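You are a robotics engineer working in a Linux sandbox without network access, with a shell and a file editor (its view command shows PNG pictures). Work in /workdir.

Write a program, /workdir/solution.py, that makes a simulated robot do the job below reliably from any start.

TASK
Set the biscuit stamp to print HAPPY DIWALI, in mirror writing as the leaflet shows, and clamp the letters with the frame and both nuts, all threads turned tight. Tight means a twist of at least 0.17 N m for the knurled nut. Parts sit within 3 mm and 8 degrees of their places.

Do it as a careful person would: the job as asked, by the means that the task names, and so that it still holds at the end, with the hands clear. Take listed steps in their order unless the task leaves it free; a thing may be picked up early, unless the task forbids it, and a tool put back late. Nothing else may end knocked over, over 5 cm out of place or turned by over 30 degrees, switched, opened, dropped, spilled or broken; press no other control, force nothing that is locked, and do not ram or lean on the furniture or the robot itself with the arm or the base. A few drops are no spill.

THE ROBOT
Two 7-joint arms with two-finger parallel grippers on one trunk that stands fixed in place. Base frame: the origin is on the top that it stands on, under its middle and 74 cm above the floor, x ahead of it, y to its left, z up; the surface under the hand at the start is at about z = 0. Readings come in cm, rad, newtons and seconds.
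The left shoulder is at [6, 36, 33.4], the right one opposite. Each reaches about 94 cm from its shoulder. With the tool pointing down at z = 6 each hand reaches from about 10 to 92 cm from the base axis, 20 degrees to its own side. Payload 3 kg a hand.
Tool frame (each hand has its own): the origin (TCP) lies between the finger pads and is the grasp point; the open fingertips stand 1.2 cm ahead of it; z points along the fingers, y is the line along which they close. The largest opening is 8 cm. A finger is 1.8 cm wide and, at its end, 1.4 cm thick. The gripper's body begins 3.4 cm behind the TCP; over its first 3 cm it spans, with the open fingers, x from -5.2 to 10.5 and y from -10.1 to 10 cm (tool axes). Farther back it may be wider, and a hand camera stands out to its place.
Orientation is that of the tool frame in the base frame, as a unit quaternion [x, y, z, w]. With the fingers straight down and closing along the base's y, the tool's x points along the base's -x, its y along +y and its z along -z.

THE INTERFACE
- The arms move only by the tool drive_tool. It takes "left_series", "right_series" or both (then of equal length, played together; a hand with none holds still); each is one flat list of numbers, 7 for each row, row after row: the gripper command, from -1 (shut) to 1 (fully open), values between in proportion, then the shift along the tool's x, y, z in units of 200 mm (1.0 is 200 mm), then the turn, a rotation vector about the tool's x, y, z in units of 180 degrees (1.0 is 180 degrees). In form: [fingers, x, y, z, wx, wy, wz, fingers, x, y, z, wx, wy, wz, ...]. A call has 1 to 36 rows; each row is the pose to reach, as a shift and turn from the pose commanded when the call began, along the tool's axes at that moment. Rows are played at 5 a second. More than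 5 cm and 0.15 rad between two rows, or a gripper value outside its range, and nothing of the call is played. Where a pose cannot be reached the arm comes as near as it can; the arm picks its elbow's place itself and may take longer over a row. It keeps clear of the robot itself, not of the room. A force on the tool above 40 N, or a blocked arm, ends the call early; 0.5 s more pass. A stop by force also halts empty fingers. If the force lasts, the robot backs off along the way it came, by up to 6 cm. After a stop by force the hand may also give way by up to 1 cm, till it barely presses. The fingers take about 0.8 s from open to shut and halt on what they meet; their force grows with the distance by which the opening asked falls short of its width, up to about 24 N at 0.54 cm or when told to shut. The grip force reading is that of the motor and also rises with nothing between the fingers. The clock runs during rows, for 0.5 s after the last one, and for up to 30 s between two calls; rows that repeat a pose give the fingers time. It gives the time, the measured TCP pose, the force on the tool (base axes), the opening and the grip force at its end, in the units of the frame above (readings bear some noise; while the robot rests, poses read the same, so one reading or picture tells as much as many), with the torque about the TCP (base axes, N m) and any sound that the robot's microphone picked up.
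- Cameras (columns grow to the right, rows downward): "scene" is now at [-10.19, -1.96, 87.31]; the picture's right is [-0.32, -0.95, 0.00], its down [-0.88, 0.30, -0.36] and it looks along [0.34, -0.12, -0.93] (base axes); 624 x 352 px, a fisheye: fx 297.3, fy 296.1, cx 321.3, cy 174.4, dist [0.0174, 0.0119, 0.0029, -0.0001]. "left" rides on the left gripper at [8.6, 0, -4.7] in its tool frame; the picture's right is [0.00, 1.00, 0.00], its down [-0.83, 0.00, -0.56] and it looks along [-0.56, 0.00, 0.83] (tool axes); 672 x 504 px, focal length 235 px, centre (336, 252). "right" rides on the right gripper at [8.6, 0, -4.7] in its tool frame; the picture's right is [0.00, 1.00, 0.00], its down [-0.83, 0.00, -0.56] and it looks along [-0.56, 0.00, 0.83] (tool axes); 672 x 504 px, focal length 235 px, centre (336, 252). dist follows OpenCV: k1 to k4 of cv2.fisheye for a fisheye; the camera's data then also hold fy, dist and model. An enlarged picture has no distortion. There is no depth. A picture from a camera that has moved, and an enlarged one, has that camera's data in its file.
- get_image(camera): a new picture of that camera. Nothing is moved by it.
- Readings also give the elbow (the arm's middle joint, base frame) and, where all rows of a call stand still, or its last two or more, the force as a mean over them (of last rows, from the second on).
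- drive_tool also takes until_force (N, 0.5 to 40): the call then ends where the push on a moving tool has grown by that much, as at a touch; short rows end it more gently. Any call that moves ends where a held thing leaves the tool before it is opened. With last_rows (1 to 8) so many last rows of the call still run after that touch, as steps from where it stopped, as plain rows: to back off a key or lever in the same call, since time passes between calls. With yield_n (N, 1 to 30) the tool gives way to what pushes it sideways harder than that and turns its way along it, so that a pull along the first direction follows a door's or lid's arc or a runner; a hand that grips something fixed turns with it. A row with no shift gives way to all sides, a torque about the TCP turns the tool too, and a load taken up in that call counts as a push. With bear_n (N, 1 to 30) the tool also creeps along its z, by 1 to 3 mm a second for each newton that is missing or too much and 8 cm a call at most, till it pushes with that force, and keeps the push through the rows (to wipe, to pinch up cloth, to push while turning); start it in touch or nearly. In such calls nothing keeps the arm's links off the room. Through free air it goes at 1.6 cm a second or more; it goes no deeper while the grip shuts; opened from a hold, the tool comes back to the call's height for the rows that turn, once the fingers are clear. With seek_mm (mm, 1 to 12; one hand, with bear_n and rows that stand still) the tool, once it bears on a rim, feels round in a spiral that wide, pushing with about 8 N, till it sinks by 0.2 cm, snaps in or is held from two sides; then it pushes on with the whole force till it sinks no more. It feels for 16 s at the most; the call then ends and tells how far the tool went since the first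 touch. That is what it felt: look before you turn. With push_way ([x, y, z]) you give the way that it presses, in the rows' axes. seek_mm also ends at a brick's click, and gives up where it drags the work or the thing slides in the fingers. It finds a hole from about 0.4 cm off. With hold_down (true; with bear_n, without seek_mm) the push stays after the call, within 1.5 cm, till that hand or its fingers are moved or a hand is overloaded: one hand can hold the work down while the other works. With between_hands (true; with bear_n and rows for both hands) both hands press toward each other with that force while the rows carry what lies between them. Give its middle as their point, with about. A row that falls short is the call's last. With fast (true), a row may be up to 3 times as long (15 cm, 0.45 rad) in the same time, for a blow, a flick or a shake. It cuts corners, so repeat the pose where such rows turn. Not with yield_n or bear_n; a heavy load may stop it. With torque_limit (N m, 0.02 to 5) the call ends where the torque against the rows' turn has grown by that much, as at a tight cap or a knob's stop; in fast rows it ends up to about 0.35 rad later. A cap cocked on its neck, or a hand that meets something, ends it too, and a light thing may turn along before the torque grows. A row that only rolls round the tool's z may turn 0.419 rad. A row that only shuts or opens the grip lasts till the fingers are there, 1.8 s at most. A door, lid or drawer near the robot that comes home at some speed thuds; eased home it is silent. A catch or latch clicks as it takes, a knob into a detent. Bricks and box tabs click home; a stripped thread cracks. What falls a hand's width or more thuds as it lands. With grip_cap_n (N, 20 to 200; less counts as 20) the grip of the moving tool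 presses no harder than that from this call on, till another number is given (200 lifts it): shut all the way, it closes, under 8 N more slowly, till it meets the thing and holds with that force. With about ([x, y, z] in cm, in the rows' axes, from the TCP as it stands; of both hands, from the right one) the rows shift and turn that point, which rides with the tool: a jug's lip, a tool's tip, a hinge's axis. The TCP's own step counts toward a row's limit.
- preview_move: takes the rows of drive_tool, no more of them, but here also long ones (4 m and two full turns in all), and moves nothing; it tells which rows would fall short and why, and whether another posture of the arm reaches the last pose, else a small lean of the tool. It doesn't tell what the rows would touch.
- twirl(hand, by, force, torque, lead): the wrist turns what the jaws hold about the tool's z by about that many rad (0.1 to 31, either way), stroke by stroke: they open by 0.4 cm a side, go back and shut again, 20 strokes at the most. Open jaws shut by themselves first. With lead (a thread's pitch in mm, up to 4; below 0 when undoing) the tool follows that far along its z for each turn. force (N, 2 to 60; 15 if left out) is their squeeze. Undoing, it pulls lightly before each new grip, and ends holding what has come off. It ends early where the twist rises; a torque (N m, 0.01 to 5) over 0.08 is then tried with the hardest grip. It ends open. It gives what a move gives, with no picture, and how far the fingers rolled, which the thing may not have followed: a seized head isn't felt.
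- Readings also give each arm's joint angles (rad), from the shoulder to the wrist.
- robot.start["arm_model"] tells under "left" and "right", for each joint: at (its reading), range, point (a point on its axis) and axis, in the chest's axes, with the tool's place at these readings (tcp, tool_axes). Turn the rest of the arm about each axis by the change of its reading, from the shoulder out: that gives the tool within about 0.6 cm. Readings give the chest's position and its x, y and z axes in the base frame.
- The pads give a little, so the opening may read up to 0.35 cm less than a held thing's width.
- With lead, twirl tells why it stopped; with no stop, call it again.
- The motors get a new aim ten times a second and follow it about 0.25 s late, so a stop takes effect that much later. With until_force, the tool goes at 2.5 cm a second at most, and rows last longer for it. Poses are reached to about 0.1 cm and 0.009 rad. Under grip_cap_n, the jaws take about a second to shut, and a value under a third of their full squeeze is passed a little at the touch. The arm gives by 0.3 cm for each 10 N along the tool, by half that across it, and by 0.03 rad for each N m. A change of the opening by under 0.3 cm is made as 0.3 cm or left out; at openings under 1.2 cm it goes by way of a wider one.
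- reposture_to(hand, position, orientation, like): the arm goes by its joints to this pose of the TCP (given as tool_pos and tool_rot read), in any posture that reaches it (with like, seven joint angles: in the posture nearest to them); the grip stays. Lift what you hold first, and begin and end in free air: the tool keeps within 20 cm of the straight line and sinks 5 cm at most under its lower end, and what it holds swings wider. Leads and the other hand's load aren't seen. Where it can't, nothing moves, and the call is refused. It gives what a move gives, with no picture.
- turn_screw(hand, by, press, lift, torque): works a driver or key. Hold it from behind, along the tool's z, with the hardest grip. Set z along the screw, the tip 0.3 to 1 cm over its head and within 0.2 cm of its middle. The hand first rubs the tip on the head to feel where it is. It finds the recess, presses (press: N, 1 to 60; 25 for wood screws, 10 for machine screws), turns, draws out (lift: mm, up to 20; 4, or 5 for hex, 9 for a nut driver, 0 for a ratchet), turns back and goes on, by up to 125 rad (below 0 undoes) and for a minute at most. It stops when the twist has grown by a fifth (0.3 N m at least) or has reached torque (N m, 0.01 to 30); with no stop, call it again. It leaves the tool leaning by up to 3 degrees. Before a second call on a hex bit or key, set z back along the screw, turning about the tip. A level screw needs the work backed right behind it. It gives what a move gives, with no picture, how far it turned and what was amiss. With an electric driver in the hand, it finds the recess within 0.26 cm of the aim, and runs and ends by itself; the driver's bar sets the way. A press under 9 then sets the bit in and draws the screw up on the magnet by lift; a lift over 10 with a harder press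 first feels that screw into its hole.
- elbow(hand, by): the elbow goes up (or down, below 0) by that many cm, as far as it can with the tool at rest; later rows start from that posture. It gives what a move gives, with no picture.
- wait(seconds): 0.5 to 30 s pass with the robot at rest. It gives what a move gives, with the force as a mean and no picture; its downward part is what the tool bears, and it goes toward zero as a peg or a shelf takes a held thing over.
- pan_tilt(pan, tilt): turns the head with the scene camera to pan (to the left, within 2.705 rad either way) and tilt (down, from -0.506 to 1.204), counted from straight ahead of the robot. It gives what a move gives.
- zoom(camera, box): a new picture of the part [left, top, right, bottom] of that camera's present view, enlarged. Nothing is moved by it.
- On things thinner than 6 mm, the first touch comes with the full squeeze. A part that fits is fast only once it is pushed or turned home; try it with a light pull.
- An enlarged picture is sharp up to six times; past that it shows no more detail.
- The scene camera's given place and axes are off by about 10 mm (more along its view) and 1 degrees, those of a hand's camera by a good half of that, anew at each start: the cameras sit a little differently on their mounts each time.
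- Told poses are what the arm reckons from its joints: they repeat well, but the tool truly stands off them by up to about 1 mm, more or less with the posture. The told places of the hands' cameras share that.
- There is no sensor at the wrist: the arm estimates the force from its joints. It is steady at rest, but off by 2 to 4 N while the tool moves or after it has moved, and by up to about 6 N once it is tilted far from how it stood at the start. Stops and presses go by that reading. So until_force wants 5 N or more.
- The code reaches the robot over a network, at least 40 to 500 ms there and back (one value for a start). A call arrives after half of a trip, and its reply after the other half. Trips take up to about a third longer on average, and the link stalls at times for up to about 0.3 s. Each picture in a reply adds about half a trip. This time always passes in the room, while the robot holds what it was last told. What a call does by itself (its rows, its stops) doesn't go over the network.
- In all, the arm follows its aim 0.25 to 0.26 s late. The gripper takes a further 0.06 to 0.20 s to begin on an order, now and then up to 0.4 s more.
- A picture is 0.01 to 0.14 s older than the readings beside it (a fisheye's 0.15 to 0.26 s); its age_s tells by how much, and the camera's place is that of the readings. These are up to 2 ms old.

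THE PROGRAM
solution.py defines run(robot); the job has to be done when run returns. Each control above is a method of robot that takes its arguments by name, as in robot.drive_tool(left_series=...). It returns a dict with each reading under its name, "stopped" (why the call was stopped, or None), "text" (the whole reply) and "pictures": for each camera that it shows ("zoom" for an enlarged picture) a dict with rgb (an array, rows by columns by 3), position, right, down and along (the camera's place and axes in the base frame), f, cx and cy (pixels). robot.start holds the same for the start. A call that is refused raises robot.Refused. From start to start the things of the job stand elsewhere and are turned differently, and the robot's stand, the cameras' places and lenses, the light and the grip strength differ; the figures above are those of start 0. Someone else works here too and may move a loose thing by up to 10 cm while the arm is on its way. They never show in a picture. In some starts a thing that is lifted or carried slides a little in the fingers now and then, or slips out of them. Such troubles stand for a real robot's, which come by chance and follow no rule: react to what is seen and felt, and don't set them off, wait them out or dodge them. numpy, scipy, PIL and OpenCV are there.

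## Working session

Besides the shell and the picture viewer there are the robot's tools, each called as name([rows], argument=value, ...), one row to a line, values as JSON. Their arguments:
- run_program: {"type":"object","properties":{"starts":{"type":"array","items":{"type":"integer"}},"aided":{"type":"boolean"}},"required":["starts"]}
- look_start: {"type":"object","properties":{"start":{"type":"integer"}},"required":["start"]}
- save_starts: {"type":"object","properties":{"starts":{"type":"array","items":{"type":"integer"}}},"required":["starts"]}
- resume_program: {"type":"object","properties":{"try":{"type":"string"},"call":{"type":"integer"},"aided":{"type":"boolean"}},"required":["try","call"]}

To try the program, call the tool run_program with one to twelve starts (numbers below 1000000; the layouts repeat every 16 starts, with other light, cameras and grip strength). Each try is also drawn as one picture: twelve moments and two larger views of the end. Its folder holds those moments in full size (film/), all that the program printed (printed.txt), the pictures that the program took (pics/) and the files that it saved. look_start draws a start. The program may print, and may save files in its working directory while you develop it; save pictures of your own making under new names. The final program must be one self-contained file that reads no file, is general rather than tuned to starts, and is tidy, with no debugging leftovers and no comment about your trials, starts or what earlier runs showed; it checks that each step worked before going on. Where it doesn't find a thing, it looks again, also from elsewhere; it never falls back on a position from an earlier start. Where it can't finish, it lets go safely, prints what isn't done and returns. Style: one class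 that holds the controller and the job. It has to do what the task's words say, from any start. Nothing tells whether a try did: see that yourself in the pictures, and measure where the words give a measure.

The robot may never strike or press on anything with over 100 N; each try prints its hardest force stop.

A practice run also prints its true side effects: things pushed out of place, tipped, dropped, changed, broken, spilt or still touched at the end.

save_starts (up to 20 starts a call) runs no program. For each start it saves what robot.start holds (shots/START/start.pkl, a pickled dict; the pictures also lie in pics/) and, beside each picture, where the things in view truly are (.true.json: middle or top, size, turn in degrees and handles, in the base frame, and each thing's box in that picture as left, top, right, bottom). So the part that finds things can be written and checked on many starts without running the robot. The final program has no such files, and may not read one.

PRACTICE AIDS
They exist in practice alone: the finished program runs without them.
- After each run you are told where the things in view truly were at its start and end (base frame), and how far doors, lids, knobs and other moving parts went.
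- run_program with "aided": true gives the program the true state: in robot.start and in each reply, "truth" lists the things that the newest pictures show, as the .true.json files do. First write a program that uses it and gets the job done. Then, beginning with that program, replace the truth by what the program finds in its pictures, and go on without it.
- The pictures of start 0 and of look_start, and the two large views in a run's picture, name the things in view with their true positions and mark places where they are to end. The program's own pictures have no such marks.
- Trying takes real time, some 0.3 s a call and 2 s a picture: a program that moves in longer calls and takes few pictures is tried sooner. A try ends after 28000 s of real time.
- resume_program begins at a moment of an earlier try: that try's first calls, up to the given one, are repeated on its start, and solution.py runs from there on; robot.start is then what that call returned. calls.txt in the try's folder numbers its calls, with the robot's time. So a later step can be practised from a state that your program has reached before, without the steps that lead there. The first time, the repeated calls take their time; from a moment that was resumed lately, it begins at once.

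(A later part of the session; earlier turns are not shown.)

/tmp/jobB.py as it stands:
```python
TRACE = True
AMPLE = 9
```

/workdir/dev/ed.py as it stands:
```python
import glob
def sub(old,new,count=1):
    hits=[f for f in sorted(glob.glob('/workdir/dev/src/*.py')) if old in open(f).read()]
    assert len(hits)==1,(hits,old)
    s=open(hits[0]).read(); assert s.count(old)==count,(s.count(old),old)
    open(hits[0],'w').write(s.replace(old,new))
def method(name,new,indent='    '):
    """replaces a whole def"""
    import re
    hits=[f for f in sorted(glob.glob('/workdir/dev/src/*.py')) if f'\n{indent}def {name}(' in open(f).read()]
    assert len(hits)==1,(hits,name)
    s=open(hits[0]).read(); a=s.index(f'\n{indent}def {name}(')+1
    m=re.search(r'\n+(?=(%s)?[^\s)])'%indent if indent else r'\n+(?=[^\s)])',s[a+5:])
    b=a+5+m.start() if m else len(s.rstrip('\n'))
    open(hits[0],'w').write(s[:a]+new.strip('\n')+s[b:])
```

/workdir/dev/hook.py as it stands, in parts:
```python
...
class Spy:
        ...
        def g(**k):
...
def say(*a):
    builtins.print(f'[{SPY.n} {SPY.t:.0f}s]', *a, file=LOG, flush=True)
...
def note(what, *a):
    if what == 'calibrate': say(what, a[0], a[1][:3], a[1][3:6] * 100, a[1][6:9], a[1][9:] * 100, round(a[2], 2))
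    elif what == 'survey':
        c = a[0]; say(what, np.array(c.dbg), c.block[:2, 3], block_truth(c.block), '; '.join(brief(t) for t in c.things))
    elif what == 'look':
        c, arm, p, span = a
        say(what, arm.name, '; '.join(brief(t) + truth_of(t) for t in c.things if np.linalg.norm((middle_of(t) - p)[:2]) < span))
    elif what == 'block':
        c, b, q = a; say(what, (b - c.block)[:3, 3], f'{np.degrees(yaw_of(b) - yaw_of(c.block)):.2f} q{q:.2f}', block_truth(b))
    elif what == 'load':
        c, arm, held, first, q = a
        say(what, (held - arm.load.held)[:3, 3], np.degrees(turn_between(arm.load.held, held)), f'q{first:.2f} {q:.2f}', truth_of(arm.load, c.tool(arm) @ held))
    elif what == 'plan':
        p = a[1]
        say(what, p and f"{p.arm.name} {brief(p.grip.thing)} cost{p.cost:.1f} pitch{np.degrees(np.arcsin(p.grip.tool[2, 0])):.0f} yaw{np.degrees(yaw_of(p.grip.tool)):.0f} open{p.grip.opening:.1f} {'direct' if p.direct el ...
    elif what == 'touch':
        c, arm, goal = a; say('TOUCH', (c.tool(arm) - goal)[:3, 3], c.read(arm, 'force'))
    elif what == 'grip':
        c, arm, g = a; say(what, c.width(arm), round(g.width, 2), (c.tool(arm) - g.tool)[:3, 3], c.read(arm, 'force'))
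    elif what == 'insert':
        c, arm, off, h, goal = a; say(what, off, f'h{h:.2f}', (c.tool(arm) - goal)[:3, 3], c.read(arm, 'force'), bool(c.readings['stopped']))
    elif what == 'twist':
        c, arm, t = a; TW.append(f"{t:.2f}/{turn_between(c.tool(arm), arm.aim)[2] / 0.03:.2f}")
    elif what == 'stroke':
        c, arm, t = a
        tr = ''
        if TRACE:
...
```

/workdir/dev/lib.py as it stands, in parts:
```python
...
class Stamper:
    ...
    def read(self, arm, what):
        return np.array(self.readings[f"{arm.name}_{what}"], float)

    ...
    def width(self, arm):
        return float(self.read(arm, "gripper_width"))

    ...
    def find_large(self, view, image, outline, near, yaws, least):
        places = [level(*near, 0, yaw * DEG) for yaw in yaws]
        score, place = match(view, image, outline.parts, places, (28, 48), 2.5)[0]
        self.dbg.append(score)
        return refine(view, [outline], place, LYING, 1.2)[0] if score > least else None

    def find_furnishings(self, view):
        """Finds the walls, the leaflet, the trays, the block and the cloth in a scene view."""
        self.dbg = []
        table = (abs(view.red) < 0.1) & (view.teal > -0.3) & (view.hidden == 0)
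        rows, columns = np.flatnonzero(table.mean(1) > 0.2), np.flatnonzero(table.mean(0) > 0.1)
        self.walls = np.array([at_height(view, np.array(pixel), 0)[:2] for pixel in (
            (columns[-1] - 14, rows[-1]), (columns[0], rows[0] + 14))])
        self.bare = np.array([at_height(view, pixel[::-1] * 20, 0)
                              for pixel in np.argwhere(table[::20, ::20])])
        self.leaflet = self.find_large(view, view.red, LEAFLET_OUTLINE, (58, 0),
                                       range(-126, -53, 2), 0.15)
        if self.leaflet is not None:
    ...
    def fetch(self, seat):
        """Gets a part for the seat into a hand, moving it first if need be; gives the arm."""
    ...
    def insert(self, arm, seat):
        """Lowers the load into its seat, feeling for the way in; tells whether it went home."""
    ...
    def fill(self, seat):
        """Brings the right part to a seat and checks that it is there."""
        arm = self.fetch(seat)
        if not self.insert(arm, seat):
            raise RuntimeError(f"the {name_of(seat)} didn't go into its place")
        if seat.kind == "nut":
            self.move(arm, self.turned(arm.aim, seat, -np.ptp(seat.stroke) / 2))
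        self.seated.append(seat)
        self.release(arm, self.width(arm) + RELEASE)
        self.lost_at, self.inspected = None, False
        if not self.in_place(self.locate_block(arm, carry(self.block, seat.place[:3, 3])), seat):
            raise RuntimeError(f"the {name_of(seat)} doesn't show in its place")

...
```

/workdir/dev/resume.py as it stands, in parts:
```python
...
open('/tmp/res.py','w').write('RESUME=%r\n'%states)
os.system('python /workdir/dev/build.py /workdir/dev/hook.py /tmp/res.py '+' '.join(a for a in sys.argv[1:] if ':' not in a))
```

```bash
cd /workdir; python - <<'E'
import sys; sys.path.insert(0,'/workdir/dev')
from ed import *
sub('''        arm = self.fetch(seat)
        if not self.insert''','''        arm = self.fetch(seat)
        self.lost_at, self.inspected = None, False
        if not self.insert''')
sub('''        self.lost_at, self.inspected = None, False
        if not self.in_place''','''        if not self.in_place''')
sub('''        self.dbg.append(score)
''','')
sub('''        self.dbg = []
''','')
p='/workdir/dev/hook.py'
s=open(p).read()
s=s.replace("np.array(c.dbg), ","")
s=s.replace("say(what, c.width(arm), round(g.width, 2),","say(what, c.width(arm), round(g.width, 2), c.readings[arm.name + '_gripper_force'],")
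open(p,'w').write(s)
E
cat dev/build.py dev/digest.py; echo "TRACE = True" > /tmp/jobB.py; python dev/build.py dev/hook.py /tmp/jobB.py
```

```text
"""python dev/build.py [hook.py ...]  -> /workdir/solution.py ; with 'lib' writes dev/lib.py only"""
import glob,sys,os
here=os.path.dirname(os.path.abspath(__file__))
text=''.join(open(f).read() for f in sorted(glob.glob(here+'/src/*.py')))
open(here+'/lib.py','w').write(text)
if 'lib' not in sys.argv:
    for h in sys.argv[1:]: text+='\n\n'+open(h).read()
    open(here+'/../solution.py','w').write(text)
"""python dev/digest.py RUNPREFIX : the unusual lines of each log"""
import sys,glob,re
cap=int(sys.argv[1])
for d in sorted(sum([glob.glob(f'/workdir/runs/{p}*') for p in sys.argv[2:]],[])):
    try: L=open(d+'/log.txt').read().split('\n')
    except OSError: continue
    print('##',d.split('/')[-1],L[-2][:40]); step=''; shown=''; out=[]; last=''
    for l in L:
        if '=====' in l: step=re.sub(r' cpu.*','',l.replace('===== ','')); continue
        odd=any(k in l for k in ('!!','TOUCH','REFUSED','TEXT','STOP','plan None','Error','File "','drag')) or ('STAGE at' in l) or (' insert ' in l and '(0, 0)' not in l)
        m=re.search(r' seen .* ([\d.]+)$',l)
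        if m and float(m[1])<0.55: odd=True
        if 'set and clamped' in l: odd=False
        key=l.split('] ',1)[-1][:25]
        if odd and (key!=last or 'insert' in key):
            if step!=shown: out.append(' > '+step); shown=step
            out.append('    '+l[:125]); last=key
    print('\n'.join(out[:cap]))
```

run_program(starts=[17,19,20,21,23,24,28,31,16,29,22,30], aided=true)

```text
start 17: the program ran to its end; ended at 815 s after 452 calls; force stops 0; side effects: none; picture: runs/035_start17/film.png
truly, at the start (base frame, cm): stamp block middle [36.0, -6.3, 1.9], turned -91.0 degrees; letter h tile middle [38.5, 23.4, 1.6], turned -90.0 degrees; letter a tile middle [54.0, 24.8, 1.2], turned 178.0 degrees; letter p tile middle [13.7, 7.7, 1.2], turned -137.0 degrees; letter d tile middle [20.5, 3.2, 1.2], turned 6.0 degrees; letter i tile middle [45.7, 3.9, 1.2], turned 48.0 degrees; letter w tile middle [48.0, -1.4, 1.2], turned 162.0 degrees; letter a tile middle [38.5, 18.2, 1.6], turned -90.0 degrees; letter i tile middle [40.6, 13.8, 1.6], turned 158.0 degrees; teal frame middle [24.8, -36.7, 1.7], turned 70.0 degrees; letter e tile middle [44.7, 23.4, 1.6], turned -90.0 degrees; stamp leaflet middle [61.9, -4.9, 13.3], turned -88.0 degrees; frame tray middle [38.8, -28.8, 0.8], turned -90.0 degrees; letter tray middle [38.5, 18.2, 0.7], turned -90.0 degrees
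truly, at the end (base frame, cm): stamp block middle [36.2, -6.1, 1.9], turned -94.0 degrees; letter h tile middle [38.1, -9.7, 3.0], turned -94.0 degrees; letter a tile middle [34.0, -5.1, 3.0], turned -94.0 degrees; letter p tile middle [38.5, -4.5, 3.0], turned -94.0 degrees; letter p tile middle [38.3, -6.3, 3.0], turned -94.0 degrees; letter y tile middle [38.6, -2.8, 3.0], turned -95.0 degrees; letter d tile middle [33.7, -10.3, 3.0], turned -94.0 degrees; letter i tile middle [34.3, -1.6, 3.0], turned -94.0 degrees; letter w tile middle [33.9, -6.8, 3.0], turned -94.0 degrees; letter a tile middle [38.2, -8.0, 3.0], turned -94.0 degrees; letter l tile middle [34.2, -3.3, 3.0], turned -94.0 degrees; letter i tile middle [33.8, -8.6, 3.0], turned 86.0 degrees; teal frame middle [36.1, -6.0, 3.1], turned 86.0 degrees; knurled nut middle [36.7, 1.1, 3.3], turned 14.0 degrees; knurled nut middle [35.6, -13.2, 3.3], turned -59.0 degrees
The stamp is set and clamped.

start 19: the program ran to its end; ended at 827 s after 482 calls; force stops 0; side effects: none; picture: runs/035_start19/film.png
truly, at the start (base frame, cm): stamp block middle [36.8, -4.8, 1.9], turned -90.0 degrees; letter h tile middle [38.8, 22.9, 1.6], turned -90.0 degrees; letter a tile middle [45.6, 31.2, 1.2], turned 132.0 degrees; letter p tile middle [23.9, 15.1, 1.2], turned 58.0 degrees; letter p tile middle [20.6, 6.3, 1.2], turned -53.0 degrees; letter d tile middle [48.8, -14.7, 1.2], turned 36.0 degrees; letter i tile middle [46.3, 2.3, 1.2], turned -127.0 degrees; letter a tile middle [38.8, 17.7, 1.6], turned -90.0 degrees; letter l tile middle [20.5, 1.4, 1.2], turned -131.0 degrees; teal frame middle [24.6, -19.6, 1.5], turned 90.0 degrees; knurled nut middle [48.7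, -34.2, 0.9], turned -122.0 degrees; letter e tile middle [45.0, 22.9, 1.6], turned -90.0 degrees; stamp leaflet middle [61.8, -6.6, 13.3], turned -90.0 degrees; letter tray middle [38.8, 17.7, 0.7], turned -90.0 degrees; frame tray middle [38.8, -28.8, 0.8], turned -90.0 degrees
truly, at the end (base frame, cm): stamp block middle [37.0, -4.9, 1.9], turned -93.0 degrees; letter h tile middle [39.0, -8.5, 3.0], turned -93.0 degrees; letter a tile middle [34.8, -3.9, 3.0], turned -93.0 degrees; letter p tile middle [39.3, -3.2, 3.0], turned -93.0 degrees; letter p tile middle [39.2, -5.0, 3.0], turned -93.0 degrees; letter y tile middle [39.4, -1.5, 3.0], turned -93.0 degrees; letter d tile middle [34.5, -9.2, 3.0], turned -93.0 degrees; letter i tile middle [35.0, -0.4, 3.0], turned 87.0 degrees; letter w tile middle [34.7, -5.7, 3.0], turned -93.0 degrees; letter a tile middle [39.1, -6.8, 3.0], turned -93.0 degrees; letter l tile middle [34.9, -2.1, 3.0], turned -93.0 degrees; letter i tile middle [34.6, -7.4, 3.0], turned 87.0 degrees; teal frame middle [37.0, -4.8, 3.1], turned 87.0 degrees; knurled nut middle [36.6, -12.0, 3.3], turned -124.0 degrees; knurled nut middle [37.4, 2.3, 3.3], turned 31.0 degrees
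The stamp is set and clamped.

start 20: the program ran to its end; ended at 1020 s after 507 calls; force stops 0; side effects: none; picture: runs/035_start20/film.png
truly, at the start (base frame, cm): stamp block middle [35.7, 6.3, 1.9], turned -83.0 degrees; letter h tile middle [38.8, 32.9, 1.6], turned -90.0 degrees; letter p tile middle [23.9, 17.4, 1.2], turned 163.0 degrees; letter p tile middle [45.7, 41.6, 1.2], turned 119.0 degrees; letter d tile middle [48.7, 13.8, 1.2], turned 115.0 degrees; letter i tile middle [20.4, 34.5, 1.2], turned 124.0 degrees; letter a tile middle [38.8, 27.7, 1.6], turned -90.0 degrees; letter l tile middle [48.1, 8.6, 1.2], turned -96.0 degrees; letter i tile middle [22.4, 27.0, 1.2], turned 4.0 degrees; teal frame middle [52.1, -25.4, 1.9], turned 160.0 degrees; knurled nut middle [51.7, -19.4, 0.5], turned 98.0 degrees; knurled nut middle [46.9, -1.2, 0.5], turned -61.0 degrees; stamp leaflet middle [62.5, 7.2, 13.3], turned -91.0 degrees; letter e tile middle [45.0, 32.9, 1.6], turned -90.0 degrees; letter tray middle [38.8, 27.7, 0.7], turned -90.0 degrees; frame tray middle [38.8, -18.8, 0.8], turned -90.0 degrees
truly, at the end (base frame, cm): stamp block middle [35.8, 6.7, 1.9], turned -86.0 degrees; letter h tile middle [38.2, 3.4, 3.0], turned -86.0 degrees; letter a tile middle [38.1, 5.1, 3.0], turned -86.0 degrees; letter p tile middle [38.0, 6.9, 3.0], turned -86.0 degrees; letter p tile middle [37.9, 8.6, 3.0], turned -86.0 degrees; letter y tile middle [37.8, 10.4, 3.0], turned -86.0 degrees; letter d tile middle [33.9, 2.2, 3.0], turned -85.0 degrees; letter i tile middle [33.3, 11.0, 3.0], turned -86.0 degrees; letter w tile middle [33.7, 5.7, 3.0], turned -84.0 degrees; letter a tile middle [33.6, 7.5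, 3.0], turned -86.0 degrees; letter l tile middle [33.4, 9.2, 3.0], turned -86.0 degrees; letter i tile middle [33.8, 3.9, 3.0], turned -85.0 degrees; teal frame middle [35.8, 6.7, 3.1], turned -86.0 degrees; knurled nut middle [35.3, 13.9, 3.3], turned 159.0 degrees; knurled nut middle [36.3, -0.5, 3.3], turned 52.0 degrees
The stamp is set and clamped.

start 21: the program ran to its end; ended at 958 s after 505 calls; force stops 0; side effects: none; picture: runs/035_start21/film.png
truly, at the start (base frame, cm): stamp block middle [38.5, -0.6, 1.9], turned -87.0 degrees; letter p tile middle [41.7, 39.5, 1.2], turned -9.0 degrees; letter y tile middle [36.0, -21.6, 1.6], turned -90.0 degrees; letter d tile middle [48.7, 5.2, 1.2], turned -34.0 degrees; letter w tile middle [26.5, -5.6, 1.2], turned -33.0 degrees; letter l tile middle [46.2, -43.1, 1.2], turned 40.0 degrees; teal frame middle [26.9, -36.7, 1.8], turned 86.0 degrees; knurled nut middle [43.0, -16.3, 0.9], turned -36.0 degrees; knurled nut middle [18.1, -15.0, 0.5], turned 70.0 degrees; stamp leaflet middle [62.4, -0.5, 13.3], turned -92.0 degrees; frame tray middle [38.8, -23.8, 0.8], turned -90.0 degrees; letter t tile middle [36.0, -26.0, 1.6], turned -90.0 degrees; letter e tile middle [44.8, 25.7, 1.6], turned -93.0 degrees; letter tray middle [38.3, 20.8, 0.7], turned -93.0 degrees; napkin middle [31.5, 49.3, 2.0], its own corners [[32.4, 50.7, 0.1], [21.8, 43.7, 0.3], [21.5, 53.3, 0.8], [31.9, 46.8, 5.4]], 19% lying open
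truly, at the end (base frame, cm): stamp block middle [38.6, -0.7, 1.9], turned -89.0 degrees; letter h tile middle [40.9, -4.2, 3.0], turned -89.0 degrees; letter a tile middle [36.3, 0.1, 3.0], turned -88.0 degrees; letter p tile middle [40.8, -0.7, 3.0], turned -88.0 degrees; letter p tile middle [40.8, 1.1, 3.0], turned -89.0 degrees; letter y tile middle [40.7, 2.9, 3.0], turned -89.0 degrees; letter d tile middle [36.5, -5.2, 3.0], turned -88.0 degrees; letter i tile middle [36.3, 3.6, 3.0], turned 92.0 degrees; letter w tile middle [36.4, -1.7, 3.0], turned -88.0 degrees; letter a tile middle [40.8, -2.5, 3.0], turned -88.0 degrees; letter l tile middle [36.3, 1.8, 3.0], turned -88.0 degrees; letter i tile middle [36.5, -3.5, 3.0], turned 92.0 degrees; teal frame middle [38.6, -0.7, 3.1], turned 92.0 degrees; knurled nut middle [38.7, -7.9, 3.3], turned -10.0 degrees; knurled nut middle [38.4, 6.5, 3.3], turned 133.0 degrees
The stamp is set and clamped.

start 23: the program ran to its end; ended at 973 s after 528 calls; force stops 0; side effects: none; picture: runs/035_start23/film.png
truly, at the start (base frame, cm): stamp block middle [33.7, 5.7, 1.9], turned -81.0 degrees; letter h tile middle [33.8, 32.9, 1.6], turned -90.0 degrees; letter a tile middle [22.9, 13.2, 1.2], turned 153.0 degrees; letter p tile middle [53.8, 29.7, 1.2], turned -81.0 degrees; letter p tile middle [30.8, 45.1, 1.2], turned 24.0 degrees; letter i tile middle [28.2, 39.0, 1.2], turned 123.0 degrees; letter w tile middle [7.0, -6.9, 1.2], turned 142.0 degrees; letter a tile middle [33.8, 27.7, 1.6], turned -90.0 degrees; letter i tile middle [15.5, 17.5, 1.2], turned 127.0 degrees; teal frame middle [39.8, -18.8, 2.3], turned -90.0 degrees; knurled nut middle [17.4, 10.0,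 0.5], turned 43.0 degrees; knurled nut middle [47.4, -32.3, 0.5], turned -14.0 degrees; stamp leaflet middle [57.1, 3.6, 13.3], turned -87.0 degrees; letter e tile middle [40.0, 32.9, 1.6], turned -90.0 degrees; frame tray middle [33.8, -18.8, 0.8], turned -90.0 degrees; letter tray middle [33.8, 27.7, 0.7], turned -90.0 degrees
truly, at the end (base frame, cm): stamp block middle [33.7, 6.1, 1.9], turned -83.0 degrees; letter h tile middle [36.3, 2.8, 3.0], turned -83.0 degrees; letter a tile middle [36.1, 4.6, 3.0], turned -83.0 degrees; letter p tile middle [35.9, 6.3, 3.0], turned -83.0 degrees; letter p tile middle [35.7, 8.1, 3.0], turned -83.0 degrees; letter y tile middle [35.4, 9.8, 3.0], turned -83.0 degrees; letter d tile middle [32.1, 1.4, 3.0], turned -82.0 degrees; letter i tile middle [31.0, 10.1, 3.0], turned 97.0 degrees; letter w tile middle [31.6, 4.9, 3.0], turned -83.0 degrees; letter a tile middle [31.4, 6.6, 3.0], turned -82.0 degrees; letter l tile middle [31.2, 8.4, 3.0], turned -83.0 degrees; letter i tile middle [31.9, 3.1, 3.0], turned 97.0 degrees; teal frame middle [33.7, 6.1, 3.1], turned -82.0 degrees; knurled nut middle [34.6, -1.1, 3.3], turned -44.0 degrees; knurled nut middle [32.8, 13.2, 3.3], turned 48.0 degrees
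The stamp is set and clamped.

start 24: the program ran to its end; ended at 889 s after 489 calls; force stops 0; side effects: none; picture: runs/035_start24/film.png
truly, at the start (base frame, cm): stamp block middle [38.7, -3.0, 1.9], turned -96.0 degrees; letter h tile middle [38.2, 23.5, 1.6], turned -88.0 degrees; letter a tile middle [30.8, 16.5, 1.6], turned -100.0 degrees; letter p tile middle [27.1, -3.8, 1.2], turned 163.0 degrees; letter p tile middle [22.8, 11.5, 1.2], turned -5.0 degrees; letter y tile middle [36.0, -26.6, 1.6], turned -90.0 degrees; letter d tile middle [57.7, 23.1, 1.2], turned -61.0 degrees; letter i tile middle [48.3, -9.6, 1.2], turned 83.0 degrees; letter w tile middle [30.7, -29.1, 1.6], turned -34.0 degrees; letter a tile middle [38.4, 18.3, 1.6], turned -88.0 degrees; letter l tile middle [41.7, -23.1, 1.6], turned 77.0 degrees; letter i tile middle [21.0, 2.4, 1.2], turned -8.0 degrees; teal frame middle [36.0, -44.2, 1.4], turned -169.0 degrees; knurled nut middle [43.3, -37.1, 0.9], turned -52.0 degrees; knurled nut middle [25.9, -13.0, 0.5], turned 92.0 degrees; stamp leaflet middle [62.3, -5.1, 13.3], turned -89.0 degrees
truly, at the end (base frame, cm): stamp block middle [38.7, -2.8, 1.9], turned -99.0 degrees; letter h tile middle [40.3, -6.7, 3.0], turned -99.0 degrees; letter a tile middle [36.7, -1.6, 3.0], turned -98.0 degrees; letter p tile middle [40.8, -3.2, 3.0], turned -99.0 degrees; letter p tile middle [41.1, -1.4, 3.0], turned -99.0 degrees; letter y tile middle [41.4, 0.3, 3.0], turned -99.0 degrees; letter d tile middle [35.8, -6.9, 3.0], turned -98.0 degrees; letter i tile middle [37.2, 1.8, 3.0], turned -99.0 degrees; letter w tile middle [36.4, -3.4, 3.0], turned -98.0 degrees; letter a tile middle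 [40.6, -4.9, 3.0], turned -99.0 degrees; letter l tile middle [37.0, 0.1, 3.0], turned -98.0 degrees; letter i tile middle [36.1, -5.1, 3.0], turned -98.0 degrees; teal frame middle [38.7, -2.8, 3.1], turned -99.0 degrees; knurled nut middle [39.8, 4.3, 3.3], turned 92.0 degrees; knurled nut middle [37.6, -10.0, 3.3], turned 24.0 degrees
While placing the nut: the nut slipped out of the left hand.
The stamp is set and clamped.

start 28: the program ran to its end; ended at 1102 s after 557 calls; force stops 0; side effects: none; picture: runs/035_start28/film.png
truly, at the start (base frame, cm): stamp block middle [37.9, -2.1, 1.9], turned -90.0 degrees; letter h tile middle [38.8, 22.9, 1.6], turned -90.0 degrees; letter a tile middle [55.3, 27.2, 1.2], turned 115.0 degrees; letter p tile middle [46.7, 18.4, 1.6], turned 24.0 degrees; letter y tile middle [36.0, -26.6, 1.6], turned -90.0 degrees; letter i tile middle [60.9, 20.7, 1.2], turned -97.0 degrees; letter w tile middle [43.8, -14.8, 1.2], turned 124.0 degrees; letter a tile middle [38.8, 17.7, 1.6], turned -90.0 degrees; letter l tile middle [59.3, -30.6, 1.2], turned 16.0 degrees; teal frame middle [23.5, -22.0, 1.6], turned 110.0 degrees; knurled nut middle [23.5, 3.8, 0.5], turned -61.0 degrees; knurled nut middle [23.4, -30.3, 0.5], turned 112.0 degrees; stamp leaflet middle [62.0, -5.8, 13.3], turned -88.0 degrees; letter e tile middle [45.0, 22.9, 1.6], turned -90.0 degrees; letter tray middle [38.8, 17.7, 0.7], turned -90.0 degrees; napkin middle [31.5, 44.3, 2.0], its own corners [[32.4, 45.7, 0.1], [21.8, 38.7, 0.3], [21.5, 48.3, 0.8], [31.9, 41.8, 5.4]], 19% lying open
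truly, at the end (base frame, cm): stamp block middle [37.9, -2.2, 1.9], turned -92.0 degrees; letter h tile middle [40.0, -5.8, 3.0], turned -92.0 degrees; letter a tile middle [35.7, -1.2, 3.0], turned -92.0 degrees; letter p tile middle [40.2, -0.5, 3.0], turned -92.0 degrees; letter p tile middle [40.1, -2.2, 3.0], turned -92.0 degrees; letter y tile middle [40.3, 1.3, 3.0], turned -92.0 degrees; letter d tile middle [35.5, -6.5, 3.0], turned -92.0 degrees; letter i tile middle [35.6, -4.7, 3.0], turned -92.0 degrees; letter w tile middle [35.7, -3.0, 3.0], turned -92.0 degrees; letter a tile middle [40.1, -4.0, 3.0], turned -92.0 degrees; letter l tile middle [35.8, 0.5, 3.0], turned -92.0 degrees; letter i tile middle [35.9, 2.3, 3.0], turned 88.0 degrees; teal frame middle [37.9, -2.1, 3.1], turned 87.0 degrees; knurled nut middle [37.6, -9.4, 3.3], turned -158.0 degrees; knurled nut middle [38.2, 5.0, 3.3], turned 128.0 degrees
While placing the I tile: the I tile slipped out of the left hand.
The stamp is set and clamped.

start 31: the program ran to its end; ended at 919 s after 492 calls; force stops 0; side effects: none; picture: runs/035_start31/film.png
truly, at the start (base frame, cm): stamp block middle [37.4, 6.7, 1.9], turned -92.0 degrees; letter h tile middle [38.5, 33.8, 1.6], turned -90.0 degrees; letter a tile middle [30.4, 23.9, 1.6], turned 145.0 degrees; letter p tile middle [14.9, 10.4, 1.2], turned -103.0 degrees; letter i tile middle [54.6, 36.3, 1.2], turned 50.0 degrees; letter w tile middle [16.3, -2.3, 1.2], turned -10.0 degrees; letter a tile middle [38.5, 28.6, 1.6], turned -90.0 degrees; letter i tile middle [47.7, 12.5, 1.2], turned 150.0 degrees; teal frame middle [51.7, -24.0, 1.9], turned -174.0 degrees; knurled nut middle [28.0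, -3.8, 0.5], turned 24.0 degrees; letter e tile middle [44.7, 33.8, 1.6], turned -90.0 degrees; letter tray middle [38.5, 28.6, 0.7], turned -90.0 degrees; stamp leaflet middle [60.8, 5.2, 13.3], turned -90.0 degrees; frame tray middle [38.8, -18.8, 0.8], turned -90.0 degrees; napkin middle [31.5, 54.3, 2.0], its own corners [[32.4, 55.7, 0.1], [21.8, 48.7, 0.3], [21.5, 58.3, 0.8], [31.9, 51.8, 5.4]], 19% lying open
truly, at the end (base frame, cm): stamp block middle [37.4, 6.9, 1.9], turned -94.0 degrees; letter h tile middle [39.3, 3.2, 3.0], turned -94.0 degrees; letter a tile middle [35.2, 7.9, 3.0], turned -94.0 degrees; letter p tile middle [39.7, 8.5, 3.0], turned -94.0 degrees; letter p tile middle [39.5, 6.7, 3.0], turned -94.0 degrees; letter y tile middle [39.8, 10.2, 3.0], turned -94.0 degrees; letter d tile middle [34.8, 2.6, 3.0], turned -94.0 degrees; letter i tile middle [35.0, 4.4, 3.0], turned 86.0 degrees; letter w tile middle [35.1, 6.1, 3.0], turned -94.0 degrees; letter a tile middle [39.4, 4.9, 3.0], turned -94.0 degrees; letter l tile middle [35.3, 9.6, 3.0], turned -94.0 degrees; letter i tile middle [35.5, 11.4, 3.0], turned 86.0 degrees; teal frame middle [37.3, 6.9, 3.1], turned -94.0 degrees; knurled nut middle [37.9, 14.1, 3.3], turned 80.0 degrees; knurled nut middle [36.9, -0.3, 3.3], turned 65.0 degrees
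The stamp is set and clamped.

start 16: the program ran to its end; ended at 875 s after 493 calls; force stops 0; side effects: none; picture: runs/035_start16/film.png
truly, at the start (base frame, cm): stamp block middle [38.3, -1.8, 1.9], turned -90.0 degrees; letter h tile middle [37.4, 29.3, 1.6], turned -90.0 degrees; letter a tile middle [49.2, 2.1, 1.2], turned -8.0 degrees; letter p tile middle [30.5, 22.1, 1.6], turned -21.0 degrees; letter i tile middle [47.0, 28.2, 1.6], turned 136.0 degrees; letter w tile middle [23.0, -15.3, 1.2], turned 172.0 degrees; letter a tile middle [37.4, 24.1, 1.6], turned -90.0 degrees; letter l tile middle [25.0, -38.0, 1.2], turned -32.0 degrees; letter i tile middle [48.3, 7.8, 1.2], turned 30.0 degrees; teal frame middle [23.9, -27.5, 1.7], turned -1.0 degrees; knurled nut middle [44.1, -29.2, 0.9], turned -140.0 degrees; knurled nut middle [35.0, -30.1, 0.9], turned -152.0 degrees; letter e tile middle [43.6, 29.3, 1.6], turned -90.0 degrees; letter tray middle [37.4, 24.1, 0.7], turned -90.0 degrees; stamp leaflet middle [62.1, -1.2, 13.3], turned -89.0 degrees; napkin middle [31.5, 49.3, 2.0], its own corners [[32.4, 50.7, 0.1], [21.8, 43.7, 0.3], [21.5, 53.3, 0.8], [31.9, 46.8, 5.4]], 19% lying open
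truly, at the end (base frame, cm): stamp block middle [38.4, -1.7, 1.9], turned -93.0 degrees; letter h tile middle [40.3, -5.4, 3.0], turned -93.0 degrees; letter a tile middle [36.2, -0.7, 3.0], turned -94.0 degrees; letter p tile middle [40.6, -1.8, 3.0], turned -94.0 degrees; letter p tile middle [40.7, -0.1, 3.0], turned -94.0 degrees; letter y tile middle [40.8, 1.7, 3.0], turned -93.0 degrees; letter d tile middle [35.9, -6.0, 3.0], turned -94.0 degrees; letter i tile middle [36.0, -4.2, 3.0], turned 86.0 degrees; letter w tile middle [36.1, -2.5, 3.0], turned -94.0 degrees; letter a tile middle [40.4, -3.6, 3.0], turned -94.0 degrees; letter l tile middle [36.3, 1.0, 3.0], turned -93.0 degrees; letter i tile middle [36.4, 2.7, 3.0], turned -93.0 degrees; teal frame middle [38.3, -1.8, 3.1], turned -94.0 degrees; knurled nut middle [37.9, -8.9, 3.3], turned 38.0 degrees; knurled nut middle [38.8, 5.5, 3.3], turned 154.0 degrees
The stamp is set and clamped.

start 29: the program ran to its end; ended at 1021 s after 592 calls; force stops 0; side effects: none; picture: runs/035_start29/film.png
truly, at the start (base frame, cm): stamp block middle [31.8, 0.2, 1.9], turned -90.0 degrees; letter h tile middle [34.6, 29.3, 1.6], turned -90.0 degrees; letter p tile middle [13.1, 13.1, 1.2], turned 11.0 degrees; letter y tile middle [31.0, -21.6, 1.6], turned -90.0 degrees; letter d tile middle [43.9, 19.1, 1.6], turned -98.0 degrees; letter i tile middle [16.9, 10.5, 1.2], turned -143.0 degrees; letter w tile middle [20.1, -23.9, 0.8], turned -2.0 degrees; letter a tile middle [34.6, 24.1, 1.6], turned -90.0 degrees; letter l tile middle [16.8, -29.8, 1.2], turned -70.0 degrees; letter i tile middle [42.1, 9.5, 1.2], turned 80.0 degrees; teal frame middle [39.8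, -23.8, 2.3], turned -90.0 degrees; knurled nut middle [24.7, -14.6, 0.9], turned 159.0 degrees; knurled nut middle [34.0, -32.4, 0.9], turned -175.0 degrees; letter e tile middle [40.8, 29.3, 1.6], turned -90.0 degrees; stamp leaflet middle [57.4, 1.9, 13.3], turned -90.0 degrees; letter tray middle [34.6, 24.1, 0.7], turned -90.0 degrees
truly, at the end (base frame, cm): stamp block middle [31.9, 0.3, 1.9], turned -92.0 degrees; letter h tile middle [33.9, -3.3, 3.0], turned -92.0 degrees; letter a tile middle [29.7, 1.3, 3.0], turned -92.0 degrees; letter p tile middle [34.1, 0.2, 3.0], turned -93.0 degrees; letter p tile middle [34.2, 2.0, 3.0], turned -92.0 degrees; letter y tile middle [34.2, 3.7, 3.0], turned -93.0 degrees; letter d tile middle [29.5, -4.0, 3.0], turned -92.0 degrees; letter i tile middle [29.5, -2.3, 3.0], turned 88.0 degrees; letter w tile middle [29.6, -0.5, 3.0], turned -92.0 degrees; letter a tile middle [34.0, -1.5, 3.0], turned -93.0 degrees; letter l tile middle [29.8, 3.0, 3.0], turned -93.0 degrees; letter i tile middle [29.9, 4.8, 3.0], turned -92.0 degrees; teal frame middle [31.8, 0.3, 3.1], turned -93.0 degrees; knurled nut middle [32.2, 7.5, 3.3], turned -142.0 degrees; knurled nut middle [31.5, -6.9, 3.3], turned -180.0 degrees
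The stamp is set and clamped.

start 22: the program ran to its end; ended at 864 s after 461 calls; force stops 0; side effects: none; picture: runs/035_start22/film.png
truly, at the start (base frame, cm): stamp block middle [36.8, 5.2, 1.9], turned -90.0 degrees; letter h tile middle [40.0, 34.1, 1.6], turned -89.0 degrees; letter a tile middle [18.0, 22.0, 1.2], turned 177.0 degrees; letter p tile middle [45.6, 12.2, 1.2], turned 60.0 degrees; letter p tile middle [24.5, 17.9, 1.2], turned 159.0 degrees; letter d tile middle [36.2, 35.6, 1.6], turned 169.0 degrees; letter i tile middle [27.5, 12.7, 1.2], turned 42.0 degrees; letter a tile middle [40.1, 28.9, 1.6], turned -89.0 degrees; letter l tile middle [25.0, -0.5, 1.2], turned 148.0 degrees; letter i tile middle [29.6, 34.2, 1.6], turned 1.0 degrees; teal frame middle [32.6, -33.5, 1.7], turned -70.0 degrees; knurled nut middle [27.1, 4.7, 0.5], turned -19.0 degrees; knurled nut middle [47.8, -13.7, 0.9], turned -145.0 degrees; stamp leaflet middle [63.3, 4.2, 13.3], turned -91.0 degrees; letter e tile middle [46.2, 34.2, 1.6], turned -89.0 degrees; frame tray middle [38.8, -18.8, 0.8], turned -90.0 degrees
truly, at the end (base frame, cm): stamp block middle [37.0, 5.1, 1.9], turned -93.0 degrees; letter h tile middle [39.0, 1.5, 3.0], turned 88.0 degrees; letter a tile middle [34.8, 6.1, 3.0], turned -93.0 degrees; letter p tile middle [39.2, 6.7, 3.0], turned -93.0 degrees; letter p tile middle [39.1, 5.0, 3.0], turned -92.0 degrees; letter y tile middle [39.3, 8.5, 3.0], turned -92.0 degrees; letter d tile middle [34.5, 0.8, 3.0], turned -92.0 degrees; letter i tile middle [34.6, 2.6, 3.0], turned 87.0 degrees; letter w tile middle [34.7, 4.3, 3.0], turned -93.0 degrees; letter a tile middle [39.1, 3.2, 3.0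], turned -93.0 degrees; letter l tile middle [34.9, 7.9, 3.0], turned -93.0 degrees; letter i tile middle [35.0, 9.6, 3.0], turned -93.0 degrees; teal frame middle [36.9, 5.2, 3.1], turned -93.0 degrees; knurled nut middle [36.6, -2.1, 3.3], turned 62.0 degrees; knurled nut middle [37.3, 12.3, 3.3], turned -45.0 degrees
The stamp is set and clamped.

start 30: the program ran to its end; ended at 934 s after 524 calls; force stops 0; side effects: none; picture: runs/035_start30/film.png
truly, at the start (base frame, cm): stamp block middle [31.8, -4.8, 1.9], turned -90.0 degrees; letter h tile middle [34.1, 23.0, 1.6], turned -90.0 degrees; letter a tile middle [27.0, 30.5, 1.2], turned -106.0 degrees; letter p tile middle [44.0, -2.0, 1.2], turned 141.0 degrees; letter y tile middle [31.0, -26.6, 1.6], turned -90.0 degrees; letter a tile middle [34.1, 17.8, 1.6], turned -90.0 degrees; letter l tile middle [25.0, -28.5, 1.6], turned 160.0 degrees; letter i tile middle [15.6, 29.4, 1.2], turned 172.0 degrees; teal frame middle [41.2, -40.1, 2.0], turned 178.0 degrees; knurled nut middle [38.7, -36.7, 0.9], turned -171.0 degrees; knurled nut middle [22.8, -13.3, 0.5], turned 110.0 degrees; stamp leaflet middle [57.2, -6.3, 13.3], turned -91.0 degrees; letter e tile middle [40.3, 23.0, 1.6], turned -90.0 degrees; letter tray middle [34.1, 17.8, 0.7], turned -90.0 degrees; frame tray middle [33.8, -28.8, 0.8], turned -90.0 degrees; letter t tile middle [31.0, -31.0, 1.6], turned -90.0 degrees
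truly, at the end (base frame, cm): stamp block middle [31.7, -4.7, 1.9], turned -92.0 degrees; letter h tile middle [33.7, -8.4, 3.0], turned -92.0 degrees; letter a tile middle [29.5, -3.8, 3.0], turned -92.0 degrees; letter p tile middle [33.9, -3.1, 3.0], turned -92.0 degrees; letter p tile middle [33.8, -4.9, 3.0], turned -92.0 degrees; letter y tile middle [33.9, -1.3, 3.0], turned -92.0 degrees; letter d tile middle [29.3, -9.1, 3.0], turned -92.0 degrees; letter i tile middle [29.4, -7.3, 3.0], turned -92.0 degrees; letter w tile middle [29.5, -5.6, 3.0], turned -92.0 degrees; letter a tile middle [33.8, -6.6, 3.0], turned -92.0 degrees; letter l tile middle [29.6, -2.1, 3.0], turned -92.0 degrees; letter i tile middle [29.6, -0.3, 3.0], turned 88.0 degrees; teal frame middle [31.7, -4.7, 3.1], turned -92.0 degrees; knurled nut middle [31.9, 2.4, 3.3], turned 163.0 degrees; knurled nut middle [31.5, -11.9, 3.3], turned 88.0 degrees
The stamp is set and clamped.
```

```bash
cd /workdir; python dev/digest.py 12 035
```

```text
## 035_start16 [493 875s] END cpu17 pics98
 > [285 386s] placing the frame
    [310 424s] insert (0.09, 0) h1.55 [0.06 0.02 1.55] [ 1.4 -0.5  2.2] True
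    [315 432s] insert (-0.09, 0) h0.04 [ 0.04 -0.05  0.04] [0.6 0.  2.6] True
## 035_start17 [452 815s] END cpu16 pics96

## 035_start19 [482 826s] END cpu20 pics101
 > [343 445s] placing the nut
    [343 445s] plan None
## 035_start20 [507 1020s] END cpu17 pics102
 > [154 239s] placing the D tile
    [157 244s] plan left D[48.76 14.02  1.23]115 q0.85 cost-0.5 pitch-10 yaw-155 open2.5 STAGE at hand
 > [255 410s] placing the L tile
    [258 415s] plan left L[48.17  8.78  1.22]-96 q0.97 cost-1.0 pitch-0 yaw174 open2.5 STAGE at hand
 > [293 473s] placing the I tile
    [296 478s] plan right I[20.35 34.49  1.21]123 q0.85 cost2.3 pitch-20 yaw-7 open3.4 STAGE at hand
## 035_start21 [505 958s] END cpu15 pics100
 > [91 122s] placing the P tile
    [114 159s] insert (0.09, 0) h0.61 [0.05 0.01 0.61] [ 1.2  0.7 -1.7] True
    [118 165s] insert (-0.09, 0) h-0.02 [ 0.   -0.05 -0.02] [ 2.6  0.9 -1.5] True
 > [496 938s] checking the stamp
    [500 946s] seen nut [-0.02 -0.03 -0.46] 0.54
## 035_start22 [461 864s] END cpu22 pics99
 > [275 396s] checking the stamp
    [282 406s] seen I tile [ 0.01  0.01 -0.01] 0.52
 > [323 466s] placing the nut
    [323 466s] plan None
## 035_start23 [528 973s] END cpu21 pics103
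 > [117 160s] placing the P tile
    [121 166s] plan left P[30.81 45.24  1.22]24 q0.91 cost2.4 pitch46 yaw114 open2.5 STAGE at hand
 > [312 469s] placing the frame
    [334 502s] insert (0.09, 0) h1.49 [-0.05 -0.04  1.49] [-0.6 -0.6  2.6] True
    [339 508s] insert (-0.09, 0) h1.48 [-0.04 -0.04  1.48] [ 0.3 -0.5  1.2] True
    [347 519s] insert (0, 0.08) h0.02 [0.03 0.03 0.02] [ 0.3 -0.7  0.3] True
## 035_start24 [489 889s] END cpu18 pics109
 > [260 363s] placing the I tile
    [263 368s] plan right I[48.32 -9.53  1.24]83 q0.98 cost-1.0 pitch0 yaw173 open2.5 STAGE at hand
 > [319 452s] placing the nut
    [328 468s] TEXT left joints allow a turn about the tool's z of: [4.189, -2.967] stopped in row 7 (left hand): the held thing 
    [328 468s] !! While placing the nut: the nut slipped out of the left hand.
 > [386 547s] tightening a nut
    [389 552s] seen nut [-0.01  0.   -0.02] 0.54
## 035_start28 [557 1102s] END cpu19 pics114
 > [179 276s] placing the I tile
    [189 295s] STOP time_s: 295.4
    [189 295s] !! While placing the I tile: the I tile slipped out of the left hand.
 > [268 423s] placing the L tile
    [273 438s] plan right L[ 59.29 -30.54   1.23]16 q0.95 cost1.4 pitch-30 yaw-74 open2.5 STAGE at hand
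 > [333 544s] placing the frame
    [355 581s] seen frame [ 0.   -0.09 -0.05] 0.5
## 035_start29 [592 1021s] END cpu33 pics127
 > [157 196s] placing the D tile
    [160 200s] plan left D[43.98 19.03  1.62]-98 q0.92 cost-1.0 pitch-0 yaw172 open2.5 STAGE at hand
 > [214 278s] placing the W tile
    [220 291s] plan left tile[ 20.12 -23.86   0.75]-163 tilt90 q0.78 cost8.8 pitch-10 yaw14 open3.9 STAGE at hand
    [233 313s] plan left tile[18.19  4.09  0.73]115 tilt90 q0.76 cost8.2 pitch0 yaw-47 open4.0 STAGE at hand
    [251 347s] plan left tile[52.05 38.09  0.76]175 tilt90 q0.70 cost0.2 pitch45 yaw-38 open3.5 STAGE at hand
    [257 354s] REFUSED reposture_to it found no way there; nothing moved
 > [330 458s] placing the L tile
    [333 462s] plan left L[ 16.88 -29.77   1.22]-70 q0.81 cost2.0 pitch-34 yaw20 open2.5 STAGE at hand
 > [368 514s] placing the I tile
    [371 518s] plan left I[42.19  9.54  1.23]-100 q0.98 cost-1.0 pitch0 yaw170 open2.5 STAGE at hand
 > [451 634s] placing the nut
## 035_start30 [524 934s] END cpu23 pics102
 > [73 86s] placing the A tile
    [95 114s] insert (0.09, 0) h0.36 [0.08 0.03 0.36] [-1.5 -0.2  4.1] True
    [100 120s] insert (-0.09, 0) h0.36 [-0.04  0.03  0.36] [ 1.6 -0.4  3.4] True
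    [108 129s] insert (0, 0.08) h-0.04 [-0.04 -0.03 -0.04] [-0.3 -0.6  3.5] True
 > [242 324s] placing the A tile
    [266 359s] insert (0.09, 0) h0.59 [ 0.06 -0.03  0.59] [-0.2 -1.2  3.4] True
    [270 364s] insert (-0.09, 0) h0.01 [ 0.   -0.01  0.01] [-1.6 -1.1  3. ] True
 > [297 401s] placing the I tile
    [302 412s] plan right I[15.62 29.44  1.22]172 q0.83 cost5.0 pitch-34 yaw-38 open3.4 STAGE at hand
 > [340 474s] placing the frame
    [362 506s] seen frame [-0.04 -0.02  0.  ] 0.49
 > [405 568s] tightening a nut
## 035_start31 [492 919s] END cpu14 pics99
 > [242 353s] placing the L tile
    [264 383s] insert (0.09, 0) h0.63 [0.06 0.07 0.63] [-0.3  0.5  1. ] True
    [269 390s] insert (-0.09, 0) h0.61 [-0.05  0.08  0.61] [-1.2 -0.2  1.3] True
    [278 401s] insert (0, 0.08) h0.59 [ 0.01 -0.    0.59] [-0.2 -2.   1.3] True
    [283 408s] insert (0, -0.08) h0.60 [0.11 0.04 0.6 ] [-0.1 -1.1  1.3] True
    [288 415s] insert (0.18, 0) h0.60 [0.06 0.03 0.6 ] [ 0.8 -1.   2.1] True
    [292 421s] insert (-0.18, 0) h0.04 [ 0.04 -0.07  0.04] [-0.6 -0.8  1.2] True
 > [323 465s] placing the frame
    [333 480s] REFUSED reposture_to it found no way there; nothing moved
    [347 500s] seen frame [ 0.07 -0.08  0.01] 0.49
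 > [390 567s] tightening a nut
    [394 576s] seen nut [-0.01 -0.02 -0.03] 0.54
```

```bash
cd /workdir; ls; ls dev dev/src; wc -l dev/src/*.py; ls runs | tail -20
```

```text
data
dev
pics
runs
shots
solution.py
start0
dev:
base.py
build.py
cal0.py
digest.py
dims.py
ed.py
exp1.py
exp2.py
exp3.py
exp4.py
exp5.py
exp6.py
exp7.py
fake.py
hook.py
kin.py
lib.py
mont.py
ortho.py
resume.py
src
vis.py

dev/src:
a_geometry.py
b_robot.py
c_parts.py
d_vision.py
e_motion.py
f_perceive.py
g_job.py
  151 dev/src/a_geometry.py
  144 dev/src/b_robot.py
  198 dev/src/c_parts.py
  280 dev/src/d_vision.py
  288 dev/src/e_motion.py
  320 dev/src/f_perceive.py
  453 dev/src/g_job.py
 1834 total
030_start14
030_start2
030_start6
030_start9
031_start14
032_start13
033_start11
034_start13
035_start16
035_start17
035_start19
035_start20
035_start21
035_start22
035_start23
035_start24
035_start28
035_start29
035_start30
035_start31
```

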